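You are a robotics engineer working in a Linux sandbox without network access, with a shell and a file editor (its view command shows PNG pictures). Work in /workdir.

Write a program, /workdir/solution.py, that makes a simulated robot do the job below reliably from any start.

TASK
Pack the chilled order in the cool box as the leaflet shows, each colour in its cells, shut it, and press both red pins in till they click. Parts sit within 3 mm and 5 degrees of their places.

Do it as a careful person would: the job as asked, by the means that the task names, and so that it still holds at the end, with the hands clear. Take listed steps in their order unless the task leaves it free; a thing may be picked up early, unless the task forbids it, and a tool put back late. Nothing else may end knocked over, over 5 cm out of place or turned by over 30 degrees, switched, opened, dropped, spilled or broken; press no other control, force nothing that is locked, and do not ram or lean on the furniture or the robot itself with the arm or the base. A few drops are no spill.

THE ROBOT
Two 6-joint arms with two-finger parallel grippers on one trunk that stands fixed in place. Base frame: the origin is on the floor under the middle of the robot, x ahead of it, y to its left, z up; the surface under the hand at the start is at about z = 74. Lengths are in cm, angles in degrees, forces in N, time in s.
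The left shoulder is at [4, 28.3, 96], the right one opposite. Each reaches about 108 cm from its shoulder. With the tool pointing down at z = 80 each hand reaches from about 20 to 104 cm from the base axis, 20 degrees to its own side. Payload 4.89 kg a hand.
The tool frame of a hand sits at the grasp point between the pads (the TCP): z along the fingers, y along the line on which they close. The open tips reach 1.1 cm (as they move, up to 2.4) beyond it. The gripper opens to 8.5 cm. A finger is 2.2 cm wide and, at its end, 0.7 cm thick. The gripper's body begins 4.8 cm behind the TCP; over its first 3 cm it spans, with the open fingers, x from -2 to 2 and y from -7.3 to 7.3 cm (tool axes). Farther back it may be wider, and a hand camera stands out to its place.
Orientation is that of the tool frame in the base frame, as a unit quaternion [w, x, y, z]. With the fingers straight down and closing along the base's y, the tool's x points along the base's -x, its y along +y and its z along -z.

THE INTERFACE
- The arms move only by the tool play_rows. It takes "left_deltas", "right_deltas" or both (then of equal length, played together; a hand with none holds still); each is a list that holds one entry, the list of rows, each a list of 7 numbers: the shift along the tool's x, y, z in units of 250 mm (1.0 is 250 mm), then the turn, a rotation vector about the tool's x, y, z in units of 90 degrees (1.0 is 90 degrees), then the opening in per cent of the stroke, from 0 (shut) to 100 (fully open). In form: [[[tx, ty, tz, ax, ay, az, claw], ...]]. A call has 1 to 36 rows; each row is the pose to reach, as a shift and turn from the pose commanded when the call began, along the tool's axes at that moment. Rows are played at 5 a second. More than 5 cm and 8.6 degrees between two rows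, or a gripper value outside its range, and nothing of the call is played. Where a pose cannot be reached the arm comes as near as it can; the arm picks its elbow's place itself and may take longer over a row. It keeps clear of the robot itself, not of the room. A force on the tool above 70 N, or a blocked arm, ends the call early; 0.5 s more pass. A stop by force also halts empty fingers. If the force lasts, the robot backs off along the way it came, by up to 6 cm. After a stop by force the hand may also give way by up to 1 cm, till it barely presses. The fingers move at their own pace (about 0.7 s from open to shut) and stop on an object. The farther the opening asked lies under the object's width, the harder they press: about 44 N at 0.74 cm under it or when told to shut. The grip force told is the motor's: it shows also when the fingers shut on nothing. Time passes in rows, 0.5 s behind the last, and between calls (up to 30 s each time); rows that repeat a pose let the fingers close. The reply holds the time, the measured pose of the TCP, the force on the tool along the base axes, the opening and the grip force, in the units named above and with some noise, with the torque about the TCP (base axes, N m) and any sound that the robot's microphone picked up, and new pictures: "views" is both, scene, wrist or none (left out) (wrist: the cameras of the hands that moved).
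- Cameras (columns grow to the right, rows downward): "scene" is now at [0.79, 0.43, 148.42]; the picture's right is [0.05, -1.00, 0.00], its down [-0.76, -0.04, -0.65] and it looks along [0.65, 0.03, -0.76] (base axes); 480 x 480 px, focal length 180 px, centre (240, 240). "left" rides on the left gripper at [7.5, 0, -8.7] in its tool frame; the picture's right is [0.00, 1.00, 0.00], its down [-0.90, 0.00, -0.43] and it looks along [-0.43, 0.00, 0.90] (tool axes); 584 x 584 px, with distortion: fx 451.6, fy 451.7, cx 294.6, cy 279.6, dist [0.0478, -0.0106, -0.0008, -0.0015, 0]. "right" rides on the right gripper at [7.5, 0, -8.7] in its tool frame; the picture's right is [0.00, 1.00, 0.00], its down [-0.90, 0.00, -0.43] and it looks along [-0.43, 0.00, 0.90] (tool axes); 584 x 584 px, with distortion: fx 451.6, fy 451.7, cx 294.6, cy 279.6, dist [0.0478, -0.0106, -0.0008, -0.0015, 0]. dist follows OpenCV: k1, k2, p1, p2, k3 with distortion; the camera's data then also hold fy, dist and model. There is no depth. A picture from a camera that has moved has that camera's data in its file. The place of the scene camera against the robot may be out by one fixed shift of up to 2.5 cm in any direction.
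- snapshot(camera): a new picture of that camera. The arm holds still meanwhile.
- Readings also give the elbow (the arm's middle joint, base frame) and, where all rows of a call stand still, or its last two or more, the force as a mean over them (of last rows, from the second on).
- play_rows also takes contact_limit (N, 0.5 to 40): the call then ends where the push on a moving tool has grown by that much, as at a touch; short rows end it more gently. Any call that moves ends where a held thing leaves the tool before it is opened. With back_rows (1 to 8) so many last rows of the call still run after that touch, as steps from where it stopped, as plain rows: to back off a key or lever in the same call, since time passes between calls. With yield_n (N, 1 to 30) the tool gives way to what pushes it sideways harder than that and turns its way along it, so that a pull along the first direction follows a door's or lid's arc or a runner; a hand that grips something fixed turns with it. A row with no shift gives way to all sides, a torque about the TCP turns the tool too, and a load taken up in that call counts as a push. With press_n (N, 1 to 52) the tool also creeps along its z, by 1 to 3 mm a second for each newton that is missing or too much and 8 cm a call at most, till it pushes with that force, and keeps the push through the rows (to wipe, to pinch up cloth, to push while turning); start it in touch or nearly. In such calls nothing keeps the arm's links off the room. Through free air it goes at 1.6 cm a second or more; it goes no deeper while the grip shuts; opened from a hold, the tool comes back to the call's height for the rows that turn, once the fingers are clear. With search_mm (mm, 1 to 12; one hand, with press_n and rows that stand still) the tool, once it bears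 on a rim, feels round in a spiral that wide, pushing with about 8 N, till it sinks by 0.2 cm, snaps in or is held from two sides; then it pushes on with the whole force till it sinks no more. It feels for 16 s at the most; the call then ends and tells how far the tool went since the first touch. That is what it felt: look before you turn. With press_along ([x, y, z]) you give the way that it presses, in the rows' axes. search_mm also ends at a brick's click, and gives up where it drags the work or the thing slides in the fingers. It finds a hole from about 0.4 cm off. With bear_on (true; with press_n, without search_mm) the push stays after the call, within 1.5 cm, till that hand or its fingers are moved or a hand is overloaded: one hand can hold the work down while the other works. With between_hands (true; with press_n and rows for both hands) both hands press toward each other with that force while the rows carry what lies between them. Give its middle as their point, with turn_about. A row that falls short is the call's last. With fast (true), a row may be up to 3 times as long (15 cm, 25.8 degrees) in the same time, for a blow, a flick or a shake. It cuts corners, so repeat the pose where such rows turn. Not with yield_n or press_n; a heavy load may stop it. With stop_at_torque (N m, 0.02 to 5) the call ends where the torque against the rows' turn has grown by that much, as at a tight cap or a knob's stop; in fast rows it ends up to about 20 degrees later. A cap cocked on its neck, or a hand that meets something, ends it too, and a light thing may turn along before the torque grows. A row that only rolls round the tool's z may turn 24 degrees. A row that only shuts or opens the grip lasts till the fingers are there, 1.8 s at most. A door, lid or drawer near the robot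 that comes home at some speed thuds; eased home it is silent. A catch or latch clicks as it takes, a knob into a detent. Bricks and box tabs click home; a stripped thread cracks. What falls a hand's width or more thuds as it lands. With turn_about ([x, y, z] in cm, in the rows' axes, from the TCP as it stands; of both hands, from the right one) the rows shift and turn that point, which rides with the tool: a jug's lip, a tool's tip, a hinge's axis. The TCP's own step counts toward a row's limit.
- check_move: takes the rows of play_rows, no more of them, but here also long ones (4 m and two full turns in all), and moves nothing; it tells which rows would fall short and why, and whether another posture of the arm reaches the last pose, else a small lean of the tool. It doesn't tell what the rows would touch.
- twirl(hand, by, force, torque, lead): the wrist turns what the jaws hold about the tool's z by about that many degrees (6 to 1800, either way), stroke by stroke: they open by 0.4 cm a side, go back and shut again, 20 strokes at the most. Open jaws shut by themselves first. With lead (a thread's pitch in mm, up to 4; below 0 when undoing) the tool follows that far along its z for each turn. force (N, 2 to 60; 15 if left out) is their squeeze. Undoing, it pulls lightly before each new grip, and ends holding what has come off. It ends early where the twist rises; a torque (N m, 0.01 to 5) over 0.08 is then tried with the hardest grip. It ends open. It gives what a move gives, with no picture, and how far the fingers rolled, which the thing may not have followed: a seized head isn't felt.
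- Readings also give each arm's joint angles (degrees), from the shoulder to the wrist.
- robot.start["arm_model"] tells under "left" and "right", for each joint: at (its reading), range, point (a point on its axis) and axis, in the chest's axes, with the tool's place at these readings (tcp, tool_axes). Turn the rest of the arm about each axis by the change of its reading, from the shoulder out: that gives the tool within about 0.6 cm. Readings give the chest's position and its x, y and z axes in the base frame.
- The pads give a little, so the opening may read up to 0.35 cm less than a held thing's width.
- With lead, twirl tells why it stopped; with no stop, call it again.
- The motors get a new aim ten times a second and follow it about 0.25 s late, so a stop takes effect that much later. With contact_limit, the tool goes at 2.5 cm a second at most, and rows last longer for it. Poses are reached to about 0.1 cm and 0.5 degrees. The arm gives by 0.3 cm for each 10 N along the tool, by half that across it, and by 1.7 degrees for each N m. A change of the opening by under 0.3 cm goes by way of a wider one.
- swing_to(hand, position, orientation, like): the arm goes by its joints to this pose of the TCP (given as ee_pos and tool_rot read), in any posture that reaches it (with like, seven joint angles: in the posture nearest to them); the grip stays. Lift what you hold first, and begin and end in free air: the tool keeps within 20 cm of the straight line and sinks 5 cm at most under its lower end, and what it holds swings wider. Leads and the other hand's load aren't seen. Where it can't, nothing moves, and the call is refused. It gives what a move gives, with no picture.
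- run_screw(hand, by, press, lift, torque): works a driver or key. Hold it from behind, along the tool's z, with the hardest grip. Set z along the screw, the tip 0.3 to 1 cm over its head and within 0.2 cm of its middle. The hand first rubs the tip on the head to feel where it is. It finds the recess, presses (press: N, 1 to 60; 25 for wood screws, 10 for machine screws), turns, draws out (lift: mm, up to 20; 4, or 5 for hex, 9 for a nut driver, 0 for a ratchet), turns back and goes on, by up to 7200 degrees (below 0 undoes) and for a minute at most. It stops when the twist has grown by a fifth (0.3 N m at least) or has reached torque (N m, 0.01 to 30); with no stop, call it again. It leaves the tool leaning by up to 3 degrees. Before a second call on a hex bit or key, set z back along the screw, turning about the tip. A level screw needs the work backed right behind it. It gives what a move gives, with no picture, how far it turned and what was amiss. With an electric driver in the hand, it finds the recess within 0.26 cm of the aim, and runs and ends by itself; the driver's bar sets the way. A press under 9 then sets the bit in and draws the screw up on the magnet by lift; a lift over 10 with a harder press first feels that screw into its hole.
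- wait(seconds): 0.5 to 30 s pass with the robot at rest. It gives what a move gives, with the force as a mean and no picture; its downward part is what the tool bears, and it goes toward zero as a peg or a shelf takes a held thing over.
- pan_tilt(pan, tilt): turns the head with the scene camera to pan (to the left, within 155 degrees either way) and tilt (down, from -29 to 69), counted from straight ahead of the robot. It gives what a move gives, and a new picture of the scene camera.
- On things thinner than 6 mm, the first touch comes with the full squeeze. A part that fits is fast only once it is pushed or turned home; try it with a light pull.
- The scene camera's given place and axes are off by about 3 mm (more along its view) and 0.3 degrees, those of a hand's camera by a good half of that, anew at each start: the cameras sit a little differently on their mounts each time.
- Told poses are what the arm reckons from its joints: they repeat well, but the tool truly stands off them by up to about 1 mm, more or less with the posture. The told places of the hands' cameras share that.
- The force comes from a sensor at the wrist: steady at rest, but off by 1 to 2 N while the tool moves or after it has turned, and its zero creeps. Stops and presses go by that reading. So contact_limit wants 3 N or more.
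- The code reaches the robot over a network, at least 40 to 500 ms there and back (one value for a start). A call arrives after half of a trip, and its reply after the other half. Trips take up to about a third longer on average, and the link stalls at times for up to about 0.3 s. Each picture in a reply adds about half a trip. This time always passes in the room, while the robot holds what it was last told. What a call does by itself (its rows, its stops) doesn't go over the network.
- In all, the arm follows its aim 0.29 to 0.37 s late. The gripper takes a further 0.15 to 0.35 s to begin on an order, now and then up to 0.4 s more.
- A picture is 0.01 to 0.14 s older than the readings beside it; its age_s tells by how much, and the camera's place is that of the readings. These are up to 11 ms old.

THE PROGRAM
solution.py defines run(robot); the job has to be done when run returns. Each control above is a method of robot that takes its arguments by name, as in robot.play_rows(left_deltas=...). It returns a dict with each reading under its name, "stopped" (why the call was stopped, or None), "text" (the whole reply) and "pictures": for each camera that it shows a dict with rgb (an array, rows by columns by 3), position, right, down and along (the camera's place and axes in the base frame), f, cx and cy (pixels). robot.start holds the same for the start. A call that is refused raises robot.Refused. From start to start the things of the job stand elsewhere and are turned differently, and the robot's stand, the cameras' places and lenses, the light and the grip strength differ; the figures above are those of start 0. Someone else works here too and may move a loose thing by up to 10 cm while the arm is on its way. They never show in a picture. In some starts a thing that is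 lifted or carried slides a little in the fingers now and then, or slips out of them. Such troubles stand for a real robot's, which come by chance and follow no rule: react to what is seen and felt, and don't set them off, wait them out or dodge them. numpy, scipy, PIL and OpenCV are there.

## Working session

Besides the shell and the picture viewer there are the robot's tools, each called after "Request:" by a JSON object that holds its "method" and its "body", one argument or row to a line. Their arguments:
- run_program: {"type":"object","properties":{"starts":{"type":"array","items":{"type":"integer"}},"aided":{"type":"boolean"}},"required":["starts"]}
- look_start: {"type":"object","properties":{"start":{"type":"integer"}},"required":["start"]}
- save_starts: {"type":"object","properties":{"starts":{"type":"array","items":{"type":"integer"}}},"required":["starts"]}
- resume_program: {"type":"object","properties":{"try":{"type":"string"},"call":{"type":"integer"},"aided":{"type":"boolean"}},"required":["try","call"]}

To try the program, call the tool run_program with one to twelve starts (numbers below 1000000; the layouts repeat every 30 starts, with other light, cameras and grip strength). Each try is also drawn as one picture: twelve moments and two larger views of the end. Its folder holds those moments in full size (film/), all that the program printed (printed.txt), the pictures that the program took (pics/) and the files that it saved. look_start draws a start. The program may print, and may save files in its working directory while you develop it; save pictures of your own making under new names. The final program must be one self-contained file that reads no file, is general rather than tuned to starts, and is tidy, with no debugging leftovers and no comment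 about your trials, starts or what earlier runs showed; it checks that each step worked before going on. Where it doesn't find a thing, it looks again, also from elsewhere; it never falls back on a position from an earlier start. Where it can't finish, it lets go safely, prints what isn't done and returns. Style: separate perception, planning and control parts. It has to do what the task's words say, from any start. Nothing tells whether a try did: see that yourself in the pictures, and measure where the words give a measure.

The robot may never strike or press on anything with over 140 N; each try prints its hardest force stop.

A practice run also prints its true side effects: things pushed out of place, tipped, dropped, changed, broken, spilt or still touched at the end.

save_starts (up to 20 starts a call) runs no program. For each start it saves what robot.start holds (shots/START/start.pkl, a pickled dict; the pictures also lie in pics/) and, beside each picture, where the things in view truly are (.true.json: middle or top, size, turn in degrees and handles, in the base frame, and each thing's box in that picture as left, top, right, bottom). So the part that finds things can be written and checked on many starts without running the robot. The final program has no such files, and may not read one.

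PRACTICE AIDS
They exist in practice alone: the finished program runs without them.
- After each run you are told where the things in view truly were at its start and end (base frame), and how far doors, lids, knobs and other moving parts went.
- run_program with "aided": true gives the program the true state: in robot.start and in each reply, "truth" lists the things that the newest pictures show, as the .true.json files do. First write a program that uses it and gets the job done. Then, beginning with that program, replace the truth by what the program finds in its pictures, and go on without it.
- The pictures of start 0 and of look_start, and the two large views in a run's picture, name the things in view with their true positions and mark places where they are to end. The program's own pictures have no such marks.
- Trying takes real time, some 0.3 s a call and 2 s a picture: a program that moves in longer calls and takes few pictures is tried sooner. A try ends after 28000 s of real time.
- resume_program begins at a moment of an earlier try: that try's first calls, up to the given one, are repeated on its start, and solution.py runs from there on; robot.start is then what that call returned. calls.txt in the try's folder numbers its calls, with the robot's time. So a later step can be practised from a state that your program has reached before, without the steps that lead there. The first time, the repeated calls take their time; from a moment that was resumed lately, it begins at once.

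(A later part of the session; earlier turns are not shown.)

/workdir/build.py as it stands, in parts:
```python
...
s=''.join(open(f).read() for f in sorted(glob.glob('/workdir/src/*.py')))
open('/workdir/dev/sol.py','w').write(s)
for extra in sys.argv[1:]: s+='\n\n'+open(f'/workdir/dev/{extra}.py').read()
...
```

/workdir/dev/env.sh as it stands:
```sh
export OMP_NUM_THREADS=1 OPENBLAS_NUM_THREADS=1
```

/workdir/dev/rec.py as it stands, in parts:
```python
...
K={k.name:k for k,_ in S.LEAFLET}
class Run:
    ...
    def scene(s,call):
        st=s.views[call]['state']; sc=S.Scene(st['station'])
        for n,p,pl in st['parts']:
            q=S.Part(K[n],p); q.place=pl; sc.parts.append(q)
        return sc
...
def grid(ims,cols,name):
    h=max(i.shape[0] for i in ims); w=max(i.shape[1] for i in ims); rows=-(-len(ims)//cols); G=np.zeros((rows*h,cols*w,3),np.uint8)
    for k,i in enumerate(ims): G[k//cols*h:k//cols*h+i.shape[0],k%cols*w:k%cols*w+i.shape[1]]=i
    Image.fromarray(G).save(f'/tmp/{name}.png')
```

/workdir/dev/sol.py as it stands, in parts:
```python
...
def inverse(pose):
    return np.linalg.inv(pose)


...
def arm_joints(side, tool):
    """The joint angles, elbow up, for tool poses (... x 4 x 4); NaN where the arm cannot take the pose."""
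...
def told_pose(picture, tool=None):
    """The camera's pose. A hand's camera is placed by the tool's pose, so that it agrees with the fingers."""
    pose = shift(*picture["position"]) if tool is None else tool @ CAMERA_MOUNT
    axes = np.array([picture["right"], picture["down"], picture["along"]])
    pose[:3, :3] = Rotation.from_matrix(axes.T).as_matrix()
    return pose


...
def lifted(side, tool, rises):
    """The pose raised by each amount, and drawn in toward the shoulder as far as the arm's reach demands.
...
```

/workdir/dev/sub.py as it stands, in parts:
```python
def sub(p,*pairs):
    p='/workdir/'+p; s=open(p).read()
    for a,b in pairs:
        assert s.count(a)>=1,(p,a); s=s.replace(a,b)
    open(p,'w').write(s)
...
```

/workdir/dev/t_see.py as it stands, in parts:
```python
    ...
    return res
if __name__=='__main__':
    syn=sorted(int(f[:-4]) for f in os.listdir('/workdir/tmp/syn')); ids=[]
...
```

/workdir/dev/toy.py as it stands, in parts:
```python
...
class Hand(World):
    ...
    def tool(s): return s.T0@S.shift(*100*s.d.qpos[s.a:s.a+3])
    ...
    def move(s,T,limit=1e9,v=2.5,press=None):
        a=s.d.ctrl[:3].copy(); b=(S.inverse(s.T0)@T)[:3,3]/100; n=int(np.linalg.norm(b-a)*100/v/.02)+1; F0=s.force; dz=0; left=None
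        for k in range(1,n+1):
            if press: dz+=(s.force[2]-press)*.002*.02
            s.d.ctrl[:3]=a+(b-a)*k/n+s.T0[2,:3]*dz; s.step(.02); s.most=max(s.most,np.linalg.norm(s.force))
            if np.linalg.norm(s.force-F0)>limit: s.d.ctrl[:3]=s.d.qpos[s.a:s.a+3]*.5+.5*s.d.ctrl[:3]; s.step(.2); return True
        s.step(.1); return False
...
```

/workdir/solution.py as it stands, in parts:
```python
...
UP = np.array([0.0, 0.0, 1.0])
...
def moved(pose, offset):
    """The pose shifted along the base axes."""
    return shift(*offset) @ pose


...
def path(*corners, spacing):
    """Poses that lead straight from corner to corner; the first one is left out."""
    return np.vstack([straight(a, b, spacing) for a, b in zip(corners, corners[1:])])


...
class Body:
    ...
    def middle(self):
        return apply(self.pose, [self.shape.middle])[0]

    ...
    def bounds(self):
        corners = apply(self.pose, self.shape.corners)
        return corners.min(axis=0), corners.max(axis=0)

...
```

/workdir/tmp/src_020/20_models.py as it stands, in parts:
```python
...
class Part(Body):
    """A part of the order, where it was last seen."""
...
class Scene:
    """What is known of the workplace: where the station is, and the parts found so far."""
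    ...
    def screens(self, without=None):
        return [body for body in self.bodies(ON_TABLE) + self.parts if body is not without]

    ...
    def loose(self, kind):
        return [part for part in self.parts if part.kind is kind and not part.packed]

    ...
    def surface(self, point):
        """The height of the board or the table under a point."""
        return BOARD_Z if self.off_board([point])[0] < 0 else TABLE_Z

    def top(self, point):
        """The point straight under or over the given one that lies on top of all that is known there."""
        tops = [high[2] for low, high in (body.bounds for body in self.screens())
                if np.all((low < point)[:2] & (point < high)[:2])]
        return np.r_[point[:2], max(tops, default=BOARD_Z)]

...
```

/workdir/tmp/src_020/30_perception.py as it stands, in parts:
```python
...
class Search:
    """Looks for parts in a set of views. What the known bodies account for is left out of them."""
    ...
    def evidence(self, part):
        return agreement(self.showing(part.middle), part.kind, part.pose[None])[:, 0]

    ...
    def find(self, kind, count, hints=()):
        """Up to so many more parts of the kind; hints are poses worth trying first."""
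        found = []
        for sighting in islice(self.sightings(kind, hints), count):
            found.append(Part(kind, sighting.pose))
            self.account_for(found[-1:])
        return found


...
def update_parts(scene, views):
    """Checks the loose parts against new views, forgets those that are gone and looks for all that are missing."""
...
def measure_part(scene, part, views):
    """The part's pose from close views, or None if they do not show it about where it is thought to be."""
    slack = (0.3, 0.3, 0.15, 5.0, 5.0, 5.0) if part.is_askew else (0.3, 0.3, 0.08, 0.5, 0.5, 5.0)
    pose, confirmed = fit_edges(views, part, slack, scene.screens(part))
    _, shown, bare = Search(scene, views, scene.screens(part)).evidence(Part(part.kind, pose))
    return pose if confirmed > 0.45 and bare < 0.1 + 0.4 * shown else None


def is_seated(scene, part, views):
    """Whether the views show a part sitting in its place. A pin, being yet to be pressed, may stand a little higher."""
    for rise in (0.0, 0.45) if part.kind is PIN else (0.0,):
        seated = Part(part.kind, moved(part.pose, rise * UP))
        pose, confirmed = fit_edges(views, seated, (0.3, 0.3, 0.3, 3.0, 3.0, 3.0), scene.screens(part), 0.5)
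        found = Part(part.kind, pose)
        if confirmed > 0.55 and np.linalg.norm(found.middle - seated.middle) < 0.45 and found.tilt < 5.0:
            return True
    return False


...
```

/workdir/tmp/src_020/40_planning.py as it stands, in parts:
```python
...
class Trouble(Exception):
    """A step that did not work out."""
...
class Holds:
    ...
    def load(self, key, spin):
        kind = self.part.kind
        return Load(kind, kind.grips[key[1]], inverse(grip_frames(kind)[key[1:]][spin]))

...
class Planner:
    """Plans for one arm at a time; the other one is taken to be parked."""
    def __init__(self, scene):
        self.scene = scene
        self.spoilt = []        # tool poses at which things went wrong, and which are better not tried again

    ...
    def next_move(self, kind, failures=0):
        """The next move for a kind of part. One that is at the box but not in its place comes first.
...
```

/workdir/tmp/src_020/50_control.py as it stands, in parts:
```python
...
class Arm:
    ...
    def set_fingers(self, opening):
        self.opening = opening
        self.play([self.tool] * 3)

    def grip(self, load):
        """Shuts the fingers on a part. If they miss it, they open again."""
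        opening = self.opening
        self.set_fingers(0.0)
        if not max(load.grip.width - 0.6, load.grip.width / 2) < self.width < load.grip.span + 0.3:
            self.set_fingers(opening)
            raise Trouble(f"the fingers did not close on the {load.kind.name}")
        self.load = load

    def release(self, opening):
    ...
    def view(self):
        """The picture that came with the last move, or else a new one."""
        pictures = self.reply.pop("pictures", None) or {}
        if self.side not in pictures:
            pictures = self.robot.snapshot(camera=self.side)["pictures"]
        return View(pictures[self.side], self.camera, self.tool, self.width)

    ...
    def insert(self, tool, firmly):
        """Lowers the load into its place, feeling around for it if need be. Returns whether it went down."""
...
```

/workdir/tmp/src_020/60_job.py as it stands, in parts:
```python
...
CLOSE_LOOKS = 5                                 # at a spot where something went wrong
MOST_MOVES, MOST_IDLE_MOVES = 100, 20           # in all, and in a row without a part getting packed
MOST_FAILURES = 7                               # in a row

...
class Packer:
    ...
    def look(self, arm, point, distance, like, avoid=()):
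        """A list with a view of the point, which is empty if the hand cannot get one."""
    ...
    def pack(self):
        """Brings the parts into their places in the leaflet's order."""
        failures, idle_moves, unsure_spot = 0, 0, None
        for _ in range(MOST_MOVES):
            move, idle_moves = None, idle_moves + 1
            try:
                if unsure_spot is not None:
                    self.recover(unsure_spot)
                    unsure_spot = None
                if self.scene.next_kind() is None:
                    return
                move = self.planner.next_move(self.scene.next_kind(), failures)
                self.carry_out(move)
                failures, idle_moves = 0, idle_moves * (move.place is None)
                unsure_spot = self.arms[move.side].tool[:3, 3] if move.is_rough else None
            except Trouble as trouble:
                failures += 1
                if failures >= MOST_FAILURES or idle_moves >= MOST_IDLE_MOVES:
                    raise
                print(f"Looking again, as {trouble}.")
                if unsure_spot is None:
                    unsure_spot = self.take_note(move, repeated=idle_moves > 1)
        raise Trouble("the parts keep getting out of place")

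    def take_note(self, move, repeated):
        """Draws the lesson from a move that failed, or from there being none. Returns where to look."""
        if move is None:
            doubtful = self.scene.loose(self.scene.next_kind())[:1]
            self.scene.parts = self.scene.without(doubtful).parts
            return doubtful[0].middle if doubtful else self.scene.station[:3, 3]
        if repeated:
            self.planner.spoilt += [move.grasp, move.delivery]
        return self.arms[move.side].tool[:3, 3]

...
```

View /tmp/x.png

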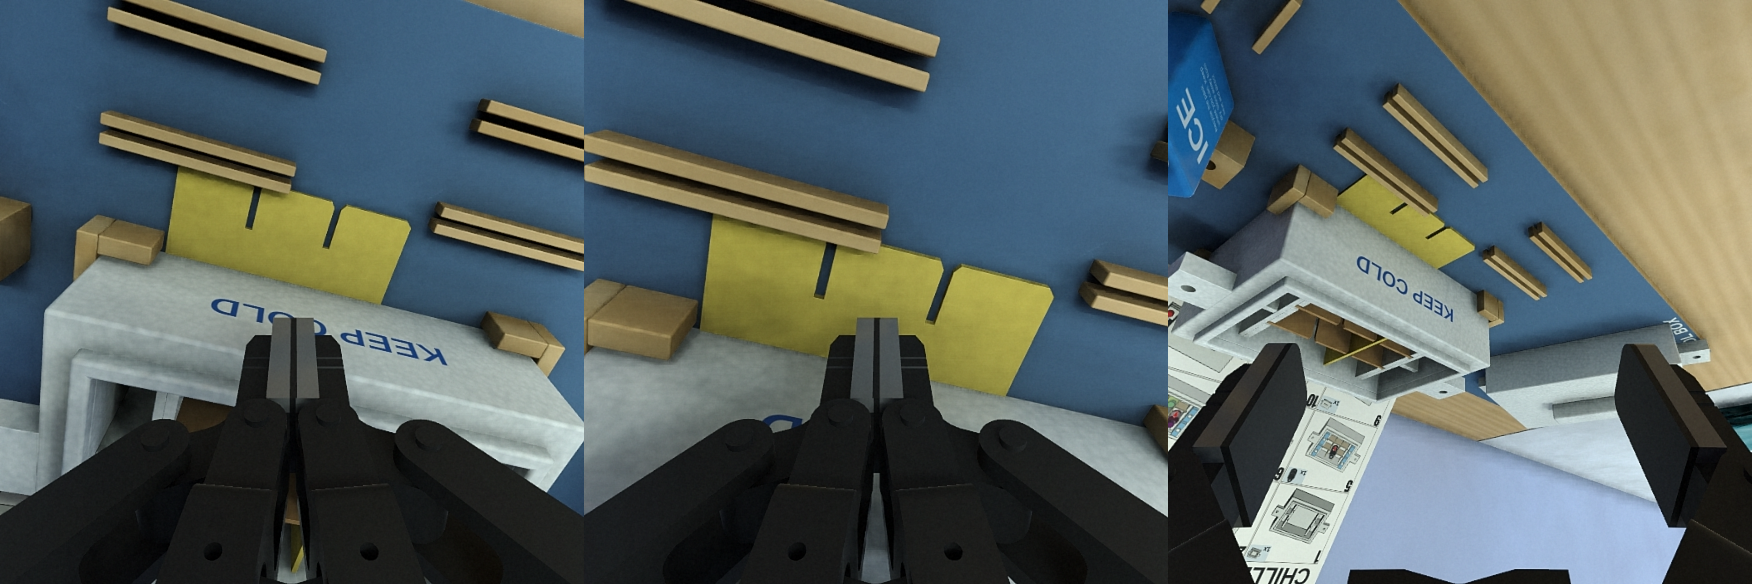

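```bash
cd /workdir && . dev/env.sh && cat > /tmp/e.py <<'E'
import sys; sys.path.insert(0,'/workdir/dev')
from sub import *
sub('src/20_models.py',('''    def top(self, point):
''','''    def settled(self, part):
        """The part's pose, raised if a slight error of measurement has sunk it into the board or the table."""
        sunk = self.surface(part.middle) - part.bounds[0][2]
        return moved(part.pose, sunk * UP) if 0.0 < sunk < 0.2 else part.pose

    def top(self, point):
'''))
sub('src/30_perception.py',
('''            found.append(Part(kind, sighting.pose))
''','''            found.append(Part(kind, self.scene.settled(Part(kind, sighting.pose))))
'''),
('''    _, shown, bare = Search(scene, views, scene.screens(part)).evidence(Part(part.kind, pose))
    return pose if confirmed > 0.45 and bare < 0.1 + 0.4 * shown else None
''','''    found = Part(part.kind, pose)
    _, shown, bare = Search(scene, views, scene.screens(part)).evidence(found)
    return scene.settled(found) if confirmed > 0.45 and bare < 0.1 + 0.4 * shown else None
'''))
sub('src/50_control.py',('''        """Shuts the fingers on a part. If they miss it, they open again."""
        opening = self.opening
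        self.set_fingers(0.0)
        if not max(load.grip.width - 0.6, load.grip.width / 2) < self.width < load.grip.span + 0.3:
            self.set_fingers(opening)
            raise Trouble(f"the fingers did not close on the {load.kind.name}")
        self.load = load
''','''        """Shuts the fingers on a part. If that goes wrong, they open again."""
        opening = self.opening
        try:
            self.set_fingers(0.0)
            if not max(load.grip.width - 0.6, load.grip.width / 2) < self.width < load.grip.span + 0.3:
                raise Trouble(f"the fingers did not close on the {load.kind.name}")
        except Trouble:
            self.set_fingers(opening)
            raise
        self.load = load
'''))
sub('src/60_job.py',
('''MOST_MOVES, MOST_IDLE_MOVES = 100, 20           # in all, and in a row without a part getting packed
''','''MOST_IDLE_MOVES = 20                            # in a row without a part getting packed
'''),
('''        for _ in range(MOST_MOVES):
''','''        while idle_moves < MOST_IDLE_MOVES:
'''),
('''                unsure_spot = self.arms[move.side].tool[:3, 3] if move.is_rough else None
''','''                if move.is_rough:
                    unsure_spot = self.take_note(move, repeated=idle_moves > 1)
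'''),
('''if failures >= MOST_FAILURES or idle_moves >= MOST_IDLE_MOVES:''','''if failures >= MOST_FAILURES:'''),
('''raise Trouble("the parts keep getting out of place")''','''raise Trouble("no move brings the next part into its place")'''),
('''"""Draws the lesson from a move that failed, or from there being none. Returns where to look."""''',
 '''"""Draws the lesson from a failed or rough move, or from there being none. Returns where to look."""'''))
sub('src/40_planning.py',('# tool poses at which things went wrong, and which are better not tried again','# tool poses that did not get a part packed, and are better not tried again'))
E
python3 /tmp/e.py && python3 build.py && cat > /tmp/g.py <<'E'
import sys; sys.path.insert(0,'/workdir/dev')
from rec import *
import time
R=Run('021_start11')
for r in R.recs:
    if r['tag']=='pick' and r['call'] in (450,484,535):
        st=r['state']; sc=S.Scene(st['station'])
        for n,p,pl in st['parts']:
            q=S.Part(K[n],p); q.place=pl; sc.parts.append(q)
        p=sc.loose(S.BROWN)[0]; z=p.middle[2]; p.pose=sc.settled(p)
        m=S.Planner(sc).next_move(S.BROWN); print(r['call'],round(z,2),round(p.middle[2],2),m.side,'hand-over' if m.taken_over else m.target)
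c=570; sc=R.scene(c); p=sc.loose(S.BROWN)[0]; print(S.Part(p.kind,S.measure_part(sc,p,[R.view(570),R.view(571)])).middle)
sc=R.scene(568); S.update_parts(sc,[R.view(k) for k in range(564,569)]); print([q.middle.round(2) for q in sc.loose(S.BROWN)])
E
timeout 100 python3 /tmp/g.py; sed -n '/def pack(self)/,/def press_pins/p' solution.py; awk 'length>120' solution.py | wc -l; grep -n -i -E 'MOST_MOVES|truth|pickle|open\(|start [0-9]' solution.py
```

```text
450 74.12 74.17 right hand-over
484 74.08 74.16 right hand-over
535 74.08 74.16 right hand-over
[37.85 11.01 74.18]
[array([37.83, 11.07, 74.16])]
    def pack(self):
        """Brings the parts into their places in the leaflet's order."""
        failures, idle_moves, unsure_spot = 0, 0, None
        while idle_moves < MOST_IDLE_MOVES:
            move, idle_moves = None, idle_moves + 1
            try:
                if unsure_spot is not None:
                    self.recover(unsure_spot)
                    unsure_spot = None
                if self.scene.next_kind() is None:
                    return
                move = self.planner.next_move(self.scene.next_kind(), failures)
                self.carry_out(move)
                failures, idle_moves = 0, idle_moves * (move.place is None)
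                if move.is_rough:
                    unsure_spot = self.take_note(move, repeated=idle_moves > 1)
            except Trouble as trouble:
                failures += 1
                if failures >= MOST_FAILURES:
                    raise
                print(f"Looking again, as {trouble}.")
                if unsure_spot is None:
                    unsure_spot = self.take_note(move, repeated=idle_moves > 1)
        raise Trouble("no move brings the next part into its place")

    def take_note(self, move, repeated):
        """Draws the lesson from a failed or rough move, or from there being none. Returns where to look."""
        if move is None:
            doubtful = self.scene.loose(self.scene.next_kind())[:1]
            self.scene.parts = self.scene.without(doubtful).parts
            return doubtful[0].middle if doubtful else self.scene.station[:3, 3]
        if repeated:
            self.planner.spoilt += [move.grasp, move.delivery]
        return self.arms[move.side].tool[:3, 3]

    def press_pins(self):
0
```

```bash
cd /workdir && rm -rf tmp/src_022 && cp -r src tmp/src_022 && cmp solution.py dev/sol.py && cp solution.py tmp/solution_022.py && tail -5 solution.py
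```

```text
        packer.press_pins()
        print("The order is packed, the lid is on and both pins are home.")
    except Trouble as trouble:
        print(f"Giving up, as {trouble}. Not done: {', '.join(packer.undone())}.")
    packer.finish()
```

Request:
{"method": "run_program", "body": {
  "starts": [28,29,42,43,44,45,46,47,48,49,50,51]
}}

```text
start 28: the program ran to its end; ended at 1870 s after 569 calls; force stops 0; side effects: none; picture: runs/022_start28/film.png
truly, at the start (base frame, cm): cool box lid middle [61.2, 42.3, 78.8], turned -20.0 degrees; ice block middle [64.8, -21.2, 79.7], turned -109.0 degrees; ice block middle [44.0, -18.0, 76.8], turned 97.0 degrees; ice block middle [47.7, -2.1, 78.5], turned 81.0 degrees; ice block middle [83.9, -31.9, 79.7], turned 35.0 degrees; brown grid strip middle [60.3, 20.5, 77.7], turned -90.0 degrees; yellow grid strip middle [60.3, 4.0, 77.7], turned -90.0 degrees; brown grid strip middle [55.3, 20.5, 77.7], turned -90.0 degrees; yellow grid strip middle [55.3, 4.0, 77.7], turned -90.0 degrees; carrot juice bottle middle [49.0, 3.7, 78.4], turned 88.0 degrees; kale juice bottle middle [71.6, -8.3, 79.6], turned 0.0 degrees; carrot juice bottle middle [63.4, -14.6, 79.6], turned -58.0 degrees; beet juice bottle middle [78.0, -13.9, 79.6], turned -32.0 degrees; temperature logger middle [69.8, -37.7, 75.7], turned 180.0 degrees; beet juice bottle middle [54.4, -31.6, 79.6], turned -168.0 degrees; carrot juice bottle middle [62.6, -6.1, 79.6], turned -97.0 degrees
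truly, at the end (base frame, cm): cool box lid middle [74.4, 12.0, 86.4], turned -90.0 degrees; seal pin middle [74.4, 25.9, 83.5], turned -64.0 degrees; labelled carton middle [23.0, -65.0, 94.5], turned 178.0 degrees
Looking again, as the brown strip slipped out of the fingers.
Looking again, as the brown strip did not go down into its place.
Looking again, as the brown strip did not go down into its place.
Looking again, as the brown strip did not go down into its place.
Looking again, as the yellow strip did not go down into its place.
Looking again, as the yellow strip slipped out of the fingers.
Looking again, as the beet juice slipped out of the fingers.
Looking again, as the left hand has no room.
Looking again, as the lid slipped out of the fingers.
Looking again, as the lid slipped out of the fingers.
The order is packed, the lid is on and both pins are home.

start 29: the program ran to its end; ended at 1068 s after 321 calls; force stops 0; side effects: none; picture: runs/022_start29/film.png
truly, at the start (base frame, cm): cool box lid middle [73.8, 34.5, 78.8], turned 0.0 degrees; ice block middle [51.8, -15.9, 78.5], turned -165.0 degrees; ice block middle [69.1, -33.9, 79.7], turned -54.0 degrees; ice block middle [98.1, -26.6, 75.0], turned -161.0 degrees; ice block middle [47.5, -5.1, 75.0], turned -6.0 degrees; brown grid strip middle [65.3, 15.5, 77.7], turned -90.0 degrees; yellow grid strip middle [65.3, -1.0, 77.7], turned -90.0 degrees; brown grid strip middle [60.3, 15.5, 77.7], turned -90.0 degrees; yellow grid strip middle [60.3, -1.0, 77.7], turned -90.0 degrees; carrot juice bottle middle [76.5, -30.4, 79.6], turned -19.0 degrees; kale juice bottle middle [83.0, -41.7, 78.4], turned -108.0 degrees; carrot juice bottle middle [76.6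, -36.6, 79.6], turned -20.0 degrees; beet juice bottle middle [82.0, -11.4, 79.6], turned 89.0 degrees; temperature logger middle [72.0, -24.5, 79.5], turned 71.0 degrees; beet juice bottle middle [69.2, -41.6, 78.4], turned -70.0 degrees; carrot juice bottle middle [81.9, -21.9, 79.6], turned 11.0 degrees
truly, at the end (base frame, cm): cool box lid middle [79.4, 6.9, 86.4], turned -90.0 degrees; seal pin middle [79.3, 20.7, 83.5], turned -133.0 degrees; seal pin middle [79.3, -6.9, 83.5], turned -60.0 degrees
The order is packed, the lid is on and both pins are home.

start 42: the program ran to its end; ended at 1191 s after 332 calls; force stops 0; side effects: none; picture: runs/022_start42/film.png
truly, at the start (base frame, cm): cool box lid middle [72.4, 41.7, 78.8], turned 10.0 degrees; ice block middle [56.8, -13.5, 79.7], turned -90.0 degrees; ice block middle [65.4, -16.9, 79.7], turned 77.0 degrees; ice block middle [71.9, -23.8, 79.7], turned -178.0 degrees; ice block middle [42.2, -31.4, 75.0], turned 2.0 degrees; brown grid strip middle [60.3, 15.5, 77.7], turned -90.0 degrees; yellow grid strip middle [60.3, -1.0, 77.7], turned -90.0 degrees; brown grid strip middle [55.3, 15.5, 77.7], turned -90.0 degrees; yellow grid strip middle [55.3, -1.0, 77.7], turned -90.0 degrees; carrot juice bottle middle [90.1, -27.0, 78.4], turned 79.0 degrees; kale juice bottle middle [74.4, -42.1, 78.4], turned -143.0 degrees; carrot juice bottle middle [43.6, 3.3, 75.8], turned 91.0 degrees; beet juice bottle middle [83.8, -22.9, 79.6], turned 119.0 degrees; temperature logger middle [59.9, -39.6, 78.3], turned 138.0 degrees; beet juice bottle middle [88.5, -35.9, 78.4], turned 136.0 degrees; carrot juice bottle middle [48.5, -23.5, 78.4], turned 77.0 degrees
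truly, at the end (base frame, cm): cool box lid middle [74.3, 7.1, 86.4], turned -90.0 degrees; seal pin middle [74.3, -6.7, 83.5], turned -29.0 degrees; seal pin middle [74.4, 20.9, 83.5], turned -162.0 degrees
Looking again, as the ice block slipped out of the fingers.
The order is packed, the lid is on and both pins are home.

start 43: the program ran to its end; ended at 930 s after 299 calls; force stops 0; side effects: none; picture: runs/022_start43/film.png
truly, at the start (base frame, cm): cool box lid middle [77.4, 30.2, 78.8], turned 94.0 degrees; ice block middle [78.5, -49.2, 78.5], turned 81.0 degrees; ice block middle [68.7, -50.0, 78.5], turned -93.0 degrees; ice block middle [52.6, -37.0, 78.5], turned 53.0 degrees; ice block middle [87.5, -50.6, 78.5], turned -80.0 degrees; brown grid strip middle [65.3, 5.5, 77.7], turned -90.0 degrees; yellow grid strip middle [65.3, -11.0, 77.7], turned -90.0 degrees; brown grid strip middle [60.3, 5.5, 77.7], turned -90.0 degrees; yellow grid strip middle [60.3, -11.0, 77.7], turned -90.0 degrees; carrot juice bottle middle [82.8, -44.0, 79.6], turned -79.0 degrees; kale juice bottle middle [82.8, -31.1, 79.6], turned -32.0 degrees; carrot juice bottle middle [50.3, -14.2, 75.8], turned 92.0 degrees; beet juice bottle middle [94.4, -31.3, 78.4], turned -152.0 degrees; temperature logger middle [62.3, -51.0, 78.3], turned -17.0 degrees; beet juice bottle middle [53.1, -44.4, 78.4], turned 25.0 degrees; carrot juice bottle middle [87.6, -37.5, 79.6], turned -101.0 degrees
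truly, at the end (base frame, cm): cool box lid middle [79.3, -3.0, 86.4], turned 90.0 degrees; seal pin middle [79.4, -16.7, 83.5], turned 32.0 degrees; seal pin middle [79.4, 10.9, 83.5], turned 62.0 degrees
The order is packed, the lid is on and both pins are home.

start 44: the program ran to its end; ended at 1012 s after 301 calls; force stops 0; side effects: none; picture: runs/022_start44/film.png
truly, at the start (base frame, cm): cool box lid middle [66.0, 40.6, 78.8], turned 165.0 degrees; ice block middle [62.4, -13.5, 79.7], turned 130.0 degrees; ice block middle [63.8, -31.3, 79.7], turned -117.0 degrees; ice block middle [74.3, -23.6, 79.7], turned -16.0 degrees; ice block middle [47.1, -16.8, 78.5], turned 7.0 degrees; brown grid strip middle [60.3, 15.5, 77.7], turned -90.0 degrees; yellow grid strip middle [60.3, -1.0, 77.7], turned -90.0 degrees; brown grid strip middle [55.3, 15.5, 77.7], turned -90.0 degrees; yellow grid strip middle [55.3, -1.0, 77.7], turned -90.0 degrees; carrot juice bottle middle [61.0, -38.9, 78.4], turned 7.0 degrees; kale juice bottle middle [67.0, -20.5, 79.6], turned 162.0 degrees; carrot juice bottle middle [93.1, -37.0, 75.8], turned -90.0 degrees; beet juice bottle middle [78.1, -30.4, 79.6], turned 149.0 degrees; temperature logger middle [55.8, -39.0, 78.3], turned -171.0 degrees; beet juice bottle middle [88.8, -27.6, 78.4], turned -120.0 degrees; carrot juice bottle middle [77.3, -41.1, 78.4], turned 99.0 degrees
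truly, at the end (base frame, cm): cool box lid middle [74.3, 7.1, 86.4], turned 90.0 degrees; seal pin middle [74.3, 20.9, 83.5], turned 117.0 degrees; seal pin middle [74.3, -6.7, 83.5], turned 37.0 degrees
The order is packed, the lid is on and both pins are home.

start 45: the program ran to its end; ended at 916 s after 267 calls; force stops 0; side effects: none; picture: runs/022_start45/film.png
truly, at the start (base frame, cm): cool box lid middle [62.3, 39.0, 78.8], turned -168.0 degrees; ice block middle [47.6, 9.1, 78.5], turned -139.0 degrees; ice block middle [64.1, -30.0, 79.7], turned 146.0 degrees; ice block middle [72.4, -38.9, 78.5], turned 95.0 degrees; ice block middle [58.5, -38.8, 78.5], turned 80.0 degrees; brown grid strip middle [60.3, 15.5, 77.7], turned -90.0 degrees; yellow grid strip middle [60.3, -1.0, 77.7], turned -90.0 degrees; brown grid strip middle [55.3, 15.5, 77.7], turned -90.0 degrees; yellow grid strip middle [55.3, -1.0, 77.7], turned -90.0 degrees; carrot juice bottle middle [81.4, -40.9, 78.4], turned 98.0 degrees; kale juice bottle middle [44.4, -3.2, 75.8], turned 90.0 degrees; carrot juice bottle middle [43.6, -23.1, 75.8], turned -89.0 degrees; beet juice bottle middle [79.1, -34.9, 79.6], turned -24.0 degrees; temperature logger middle [63.0, -22.8, 79.5], turned -75.0 degrees; beet juice bottle middle [75.8, -27.5, 79.6], turned -77.0 degrees; carrot juice bottle middle [48.4, -30.1, 78.4], turned 13.0 degrees
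truly, at the end (base frame, cm): cool box lid middle [62.3, 39.0, 78.8], turned -168.0 degrees; ice block middle [77.5, 15.3, 81.3], turned -90.0 degrees; ice block middle [71.1, 15.4, 81.3], turned 90.0 degrees; ice block middle [77.5, -1.3, 81.3], turned 90.0 degrees; ice block middle [71.0, -1.2, 81.3], turned 90.0 degrees; brown grid strip middle [76.4, 7.1, 79.3], turned -90.0 degrees; yellow grid strip middle [74.3, 5.0, 79.3], turned 0.0 degrees; brown grid strip middle [72.2, 7.1, 79.3], turned -90.0 degrees; yellow grid strip middle [74.3, 9.2, 79.3], turned 0.0 degrees; carrot juice bottle middle [70.1, 3.0, 81.2], turned 130.0 degrees; kale juice bottle middle [78.6, 7.1, 81.2], turned 146.0 degrees; carrot juice bottle middle [43.6, -23.1, 75.8], turned -89.0 degrees; beet juice bottle middle [74.4, 3.0, 81.2], turned 12.0 degrees; temperature logger middle [74.3, 7.0, 81.1], turned -56.0 degrees; beet juice bottle middle [74.3, 11.4, 81.2], turned -44.0 degrees; carrot juice bottle middle [78.5, 3.0, 81.2], turned 37.0 degrees
Looking again, as the yellow strip slipped out of the fingers.
Looking again, as the right hand has no room.
Looking again, as the right arm refused to move: row 1 steps farther than a row can; nothing moved.
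Looking again, as the right arm refused to move: row 1 steps farther than a row can; nothing moved.
Looking again, as the right arm refused to move: row 1 steps farther than a row can; nothing moved.
Looking again, as the right arm refused to move: row 1 steps farther than a row can; nothing moved.
Looking again, as the right arm refused to move: row 1 steps farther than a row can; nothing moved.
Giving up, as the right arm refused to move: row 1 steps farther than a row can; nothing moved. Not done: 1 x carrot juice to put in place, 1 x lid to put in place, 2 x pin to put in place, 2 x pin to press.

start 46: the program ran to its end; ended at 1074 s after 304 calls; force stops 0; side effects: none; picture: runs/022_start46/film.png
truly, at the start (base frame, cm): cool box lid middle [63.0, 46.5, 78.8], turned 131.0 degrees; ice block middle [57.1, -25.9, 79.7], turned -47.0 degrees; ice block middle [48.4, -34.4, 78.5], turned -121.0 degrees; ice block middle [70.6, -17.8, 79.7], turned 92.0 degrees; ice block middle [63.3, -19.7, 79.7], turned 11.0 degrees; brown grid strip middle [55.3, 20.5, 77.7], turned -90.0 degrees; yellow grid strip middle [55.3, 4.0, 77.7], turned -90.0 degrees; brown grid strip middle [50.3, 20.5, 77.7], turned -90.0 degrees; yellow grid strip middle [50.3, 4.0, 77.7], turned -90.0 degrees; carrot juice bottle middle [43.0, -17.4, 78.4], turned 82.0 degrees; kale juice bottle middle [75.8, -11.5, 79.6], turned -90.0 degrees; carrot juice bottle middle [38.7, 8.2, 75.8], turned -90.0 degrees; beet juice bottle middle [71.0, -34.5, 78.4], turned -23.0 degrees; temperature logger middle [41.7, -11.6, 78.3], turned -8.0 degrees; beet juice bottle middle [85.8, -15.6, 78.4], turned 95.0 degrees; carrot juice bottle middle [80.0, -18.2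, 79.6], turned 134.0 degrees
truly, at the end (base frame, cm): cool box lid middle [69.2, 12.0, 86.4], turned 90.0 degrees; seal pin middle [69.3, 25.8, 83.5], turned -33.0 degrees
The order is packed, the lid is on and both pins are home.

start 47: the program ran to its end; ended at 1034 s after 335 calls; force stops 0; side effects: none; picture: runs/022_start47/film.png
truly, at the start (base frame, cm): cool box lid middle [65.1, 35.0, 78.8], turned 17.0 degrees; ice block middle [45.8, 2.1, 78.5], turned -58.0 degrees; ice block middle [48.2, -6.9, 78.5], turned 141.0 degrees; ice block middle [63.8, -20.9, 79.7], turned -122.0 degrees; ice block middle [45.5, -24.0, 78.5], turned 30.0 degrees; brown grid strip middle [60.3, 10.5, 77.7], turned -90.0 degrees; yellow grid strip middle [60.3, -6.0, 77.7], turned -90.0 degrees; brown grid strip middle [55.3, 10.5, 77.7], turned -90.0 degrees; yellow grid strip middle [55.3, -6.0, 77.7], turned -90.0 degrees; carrot juice bottle middle [48.7, -37.7, 78.4], turned -88.0 degrees; kale juice bottle middle [83.2, -35.6, 79.6], turned -118.0 degrees; carrot juice bottle middle [52.8, -22.0, 79.6], turned -31.0 degrees; beet juice bottle middle [79.9, -48.0, 75.8], turned 0.0 degrees; temperature logger middle [66.5, -44.4, 78.3], turned -13.0 degrees; beet juice bottle middle [91.8, -26.2, 78.4], turned -127.0 degrees; carrot juice bottle middle [85.2, -27.2, 79.6], turned 51.0 degrees
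truly, at the end (base frame, cm): cool box lid middle [74.3, 2.0, 86.4], turned -90.0 degrees; seal pin middle [74.3, -11.8, 83.5], turned 93.0 degrees; seal pin middle [74.4, 15.8, 83.5], turned 48.0 degrees
Looking again, as the brown strip did not go down into its place.
The order is packed, the lid is on and both pins are home.

start 48: the program ran to its end; ended at 1037 s after 302 calls; force stops 0; side effects: none; picture: runs/022_start48/film.png
truly, at the start (base frame, cm): cool box lid middle [67.0, 48.0, 78.8], turned 137.0 degrees; ice block middle [64.9, -20.2, 79.7], turned -86.0 degrees; ice block middle [52.7, -20.5, 79.7], turned -25.0 degrees; ice block middle [42.7, 12.1, 75.0], turned 174.0 degrees; ice block middle [64.4, -13.0, 79.7], turned -61.0 degrees; brown grid strip middle [60.3, 20.5, 77.7], turned -90.0 degrees; yellow grid strip middle [60.3, 4.0, 77.7], turned -90.0 degrees; brown grid strip middle [55.3, 20.5, 77.7], turned -90.0 degrees; yellow grid strip middle [55.3, 4.0, 77.7], turned -90.0 degrees; carrot juice bottle middle [80.4, -30.0, 79.6], turned -160.0 degrees; kale juice bottle middle [92.4, -18.9, 75.8], turned 90.0 degrees; carrot juice bottle middle [67.3, -29.0, 79.6], turned -35.0 degrees; beet juice bottle middle [73.1, -35.4, 78.4], turned -71.0 degrees; temperature logger middle [65.7, -36.8, 78.3], turned 39.0 degrees; beet juice bottle middle [74.0, -9.5, 79.6], turned 108.0 degrees; carrot juice bottle middle [80.2, -15.4, 79.6], turned 83.0 degrees
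truly, at the end (base frame, cm): cool box lid middle [74.4, 12.0, 86.4], turned 90.0 degrees; seal pin middle [74.3, 25.8, 83.5], turned 40.0 degrees
The order is packed, the lid is on and both pins are home.

start 49: the program ran to its end; ended at 1151 s after 347 calls; force stops 0; side effects: none; picture: runs/022_start49/film.png
truly, at the start (base frame, cm): cool box lid middle [69.9, 35.5, 78.8], turned 0.0 degrees; ice block middle [49.7, -5.2, 75.0], turned -163.0 degrees; ice block middle [73.3, -27.2, 79.7], turned 66.0 degrees; ice block middle [92.8, -22.9, 78.5], turned -8.0 degrees; ice block middle [77.8, -43.3, 75.0], turned -73.0 degrees; brown grid strip middle [65.3, 15.5, 77.7], turned -90.0 degrees; yellow grid strip middle [65.3, -1.0, 77.7], turned -90.0 degrees; brown grid strip middle [60.3, 15.5, 77.7], turned -90.0 degrees; yellow grid strip middle [60.3, -1.0, 77.7], turned -90.0 degrees; carrot juice bottle middle [79.4, -15.8, 79.6], turned -28.0 degrees; kale juice bottle middle [66.3, -29.5, 79.6], turned 116.0 degrees; carrot juice bottle middle [82.0, -22.2, 79.6], turned -66.0 degrees; beet juice bottle middle [94.4, -33.9, 78.4], turned 126.0 degrees; temperature logger middle [70.2, -39.6, 78.3], turned -145.0 degrees; beet juice bottle middle [73.3, -13.9, 79.6], turned 28.0 degrees; carrot juice bottle middle [84.1, -30.0, 79.6], turned 147.0 degrees
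truly, at the end (base frame, cm): cool box lid middle [79.3, 7.0, 86.4], turned -90.0 degrees; seal pin middle [79.3, -6.8, 83.5], turned -12.0 degrees; seal pin middle [79.3, 20.8, 83.5], turned 65.0 degrees
Looking again, as the carrot juice slipped out of the fingers.
The order is packed, the lid is on and both pins are home.

start 50: the program ran to its end; ended at 969 s after 299 calls; force stops 0; side effects: none; picture: runs/022_start50/film.png
truly, at the start (base frame, cm): cool box lid middle [67.2, 43.1, 78.8], turned 18.0 degrees; ice block middle [40.4, -11.4, 78.5], turned -91.0 degrees; ice block middle [66.2, -13.4, 79.7], turned 35.0 degrees; ice block middle [56.7, -17.3, 79.7], turned -154.0 degrees; ice block middle [56.9, -28.2, 79.7], turned -36.0 degrees; brown grid strip middle [55.3, 15.5, 77.7], turned -90.0 degrees; yellow grid strip middle [55.3, -1.0, 77.7], turned -90.0 degrees; brown grid strip middle [50.3, 15.5, 77.7], turned -90.0 degrees; yellow grid strip middle [50.3, -1.0, 77.7], turned -90.0 degrees; carrot juice bottle middle [57.8, -44.0, 75.8], turned -3.0 degrees; kale juice bottle middle [63.4, -23.7, 79.6], turned -56.0 degrees; carrot juice bottle middle [43.4, -2.3, 78.4], turned 23.0 degrees; beet juice bottle middle [42.7, -32.2, 78.4], turned 180.0 degrees; temperature logger middle [72.4, -41.5, 78.3], turned 44.0 degrees; beet juice bottle middle [70.3, -25.7, 79.6], turned 26.0 degrees; carrot juice bottle middle [85.1, -29.3, 78.4], turned -8.0 degrees
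truly, at the end (base frame, cm): cool box lid middle [69.3, 7.0, 86.4], turned -90.0 degrees; seal pin middle [69.3, 20.9, 83.5], turned -87.0 degrees
Looking again, as the carrot juice slipped out of the fingers.
The order is packed, the lid is on and both pins are home.

start 51: the program ran to its end; ended at 1500 s after 433 calls; force stops 4, the hardest at 70 N; side effects: none; picture: runs/022_start51/film.png
truly, at the start (base frame, cm): cool box lid middle [56.9, 46.6, 78.8], turned -145.0 degrees; ice block middle [51.8, -8.5, 79.7], turned -90.0 degrees; ice block middle [38.6, -30.3, 76.8], turned 101.0 degrees; ice block middle [48.2, -17.9, 79.7], turned 173.0 degrees; ice block middle [49.2, -40.8, 76.8], turned -4.0 degrees; brown grid strip middle [55.3, 20.5, 77.7], turned -90.0 degrees; yellow grid strip middle [55.3, 4.0, 77.7], turned -90.0 degrees; brown grid strip middle [50.3, 20.5, 77.7], turned -90.0 degrees; yellow grid strip middle [50.3, 4.0, 77.7], turned -90.0 degrees; carrot juice bottle middle [73.8, -9.0, 79.6], turned 93.0 degrees; kale juice bottle middle [87.6, -18.5, 75.8], turned -90.0 degrees; carrot juice bottle middle [63.9, -21.8, 79.6], turned 88.0 degrees; beet juice bottle middle [75.5, -22.2, 79.6], turned 170.0 degrees; temperature logger middle [39.9, -10.2, 75.7], turned -90.0 degrees; beet juice bottle middle [72.6, -39.7, 75.8], turned -3.0 degrees; carrot juice bottle middle [57.9, -39.7, 75.8], turned 178.0 degrees
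truly, at the end (base frame, cm): cool box lid middle [56.9, 46.7, 78.8], turned -145.0 degrees; ice block middle [51.8, -8.4, 79.7], turned -90.0 degrees; ice block middle [38.6, -30.3, 76.8], turned 101.0 degrees; ice block middle [48.2, -17.8, 79.7], turned 173.0 degrees; ice block middle [49.2, -40.8, 76.8], turned -4.0 degrees; brown grid strip middle [50.3, 20.6, 77.7], turned -90.0 degrees; yellow grid strip middle [55.2, 4.1, 77.7], turned -90.0 degrees; brown grid strip middle [62.0, 16.2, 81.0], turned -88.0 degrees; yellow grid strip middle [50.3, 4.1, 77.7], turned -90.0 degrees; carrot juice bottle middle [73.8, -8.9, 79.6], turned 93.0 degrees; kale juice bottle middle [87.6, -18.5, 75.8], turned -90.0 degrees; carrot juice bottle middle [63.9, -21.7, 79.6], turned 88.0 degrees; beet juice bottle middle [75.5, -22.1, 79.6], turned 170.0 degrees; temperature logger middle [39.9, -10.2, 75.7], turned -90.0 degrees; beet juice bottle middle [72.6, -39.7, 75.8], turned -3.0 degrees; carrot juice bottle middle [57.9, -39.7, 75.8], turned 178.0 degrees
Looking again, as the right arm fell short.
Looking again, as the right hand met something in its way.
Looking again, as the left hand met something in its way.
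Looking again, as the brown strip has turned in the fingers.
Looking again, as the left arm stopped: stopped in row 2 (left hand): the force on the tool passed its limit at 70 N (the readings are from after the stop); the commanded pose is now the measured one.
Looking again, as the left arm stopped: stopped in row 1 (left hand): the force on the tool passed its limit at 70 N (the readings are from after the stop); the commanded pose is now the measured one.
Looking again, as the left arm stopped: stopped in row 3 (left hand): the force on the tool passed its limit at 70 N (the readings are from after the stop); the commanded pose is now the measured one.
Looking again, as the left hand met something in its way.
Looking again, as the right hand met something in its way.
Looking again, as the brown strip has moved.
Looking again, as the right hand met something in its way.
Looking again, as the brown strip is not where it was.
Looking again, as the left arm stopped: stopped in row 1 (left hand): the force on the tool passed its limit at 70 N (the readings are from after the stop); the commanded pose is now the measured one.
Looking again, as the left hand met something in its way.
Giving up, as no move brings the next part into its place. Not done: 1 x brown strip to put in place, 2 x yellow strip to put in place, 4 x ice block to put in place, 1 x temperature logger to put in place, 2 x kale juice to put in place, 2 x beet juice to put in place, 4 x carrot juice to put in place, 1 x lid to put in place, 2 x pin to put in place, 2 x pin to press.
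```

```bash
cd /workdir && . dev/env.sh && cat > /tmp/h.py <<'E'
import sys; sys.path.insert(0,'/workdir/dev')
from rec import *
import glob,json,cv2
def tool(f):
    p=json.load(open(f[:-3]+'json')); return S.told_pose(p)@S.inverse(S.CAMERA_MOUNT)
def files(r): return sorted([f for f in glob.glob(f'/workdir/runs/{r}/pics/*.png') if 'scene' not in f],key=lambda f:int(f.split('/')[-1].split('_')[0]))
if __name__=='__main__':
    for f in files('022_start45')[-3:]:
        T=tool(f); print(f[-14:],T[:3,3].round(1),T[:3,2].round(2),S.arm_joints('right',T).round(0))
    L=S.lifted('right',T,np.arange(30.)); print(L[:,:3,3].round(1)[:6],len(L))
    F=files('022_start51'); ims=[]
    for f in F[:42]:
        im=cv2.resize(np.array(Image.open(f).convert('RGB')),(250,250),interpolation=cv2.INTER_AREA); T=tool(f)
        cv2.putText(im,f.split('/')[-1][:5]+' %.0f %.0f %.0f'%tuple(T[:3,3]),(3,15),0,0.5,(255,0,255),2); ims.append(im)
    grid(ims,7,'x')
E
timeout 60 python3 /tmp/h.py; head -48 runs/022_start51/calls.txt | awk '{printf "%s:%s ",$1,$2}'
```

```text
/304_right.png [78.5  2.9 96.7] [ 0.  0. -1.] [23. 55. 34. 89. 90. -7.]
/305_right.png [ 45.4 -23.1  89.1] [ 0.61  0.   -0.79] [ 12.   6. 151. 194.  97.   9.]
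/306_right.png [ 45.4 -23.   80.1] [ 0.62  0.   -0.79] [ 12.  32. 152. 221.  97.   9.]
[[ 45.4 -23.   80.1]
 [ 45.4 -23.   81.1]
 [ 45.4 -23.   85.1]
 [ 45.4 -23.   86.1]
 [ 45.4 -23.   87.1]
 [ 45.4 -23.   88.1]] 27
1:3.2 2:5.3 3:7.7 4:10.7 5:13.7 6:20.3 7:24.5 8:27.1 9:29.4 10:32.8 11:35.2 12:39.0 13:43.1 14:46.3 15:49.1 16:55.5 17:59.5 18:62.5 19:64.8 20:67.2 21:71.0 22:73.4 23:76.8 24:79.5 25:113.2 26:116.6 27:119.0 28:121.0 29:123.9 30:126.0 31:127.9 32:129.6 33:133.7 34:135.0 35:139.9 36:144.6 37:146.8 38:151.1 39:152.4 40:154.7 41:156.8 42:160.1 43:162.3 44:164.2 45:167.2 46:169.3 47:171.1 48:172.8 
```

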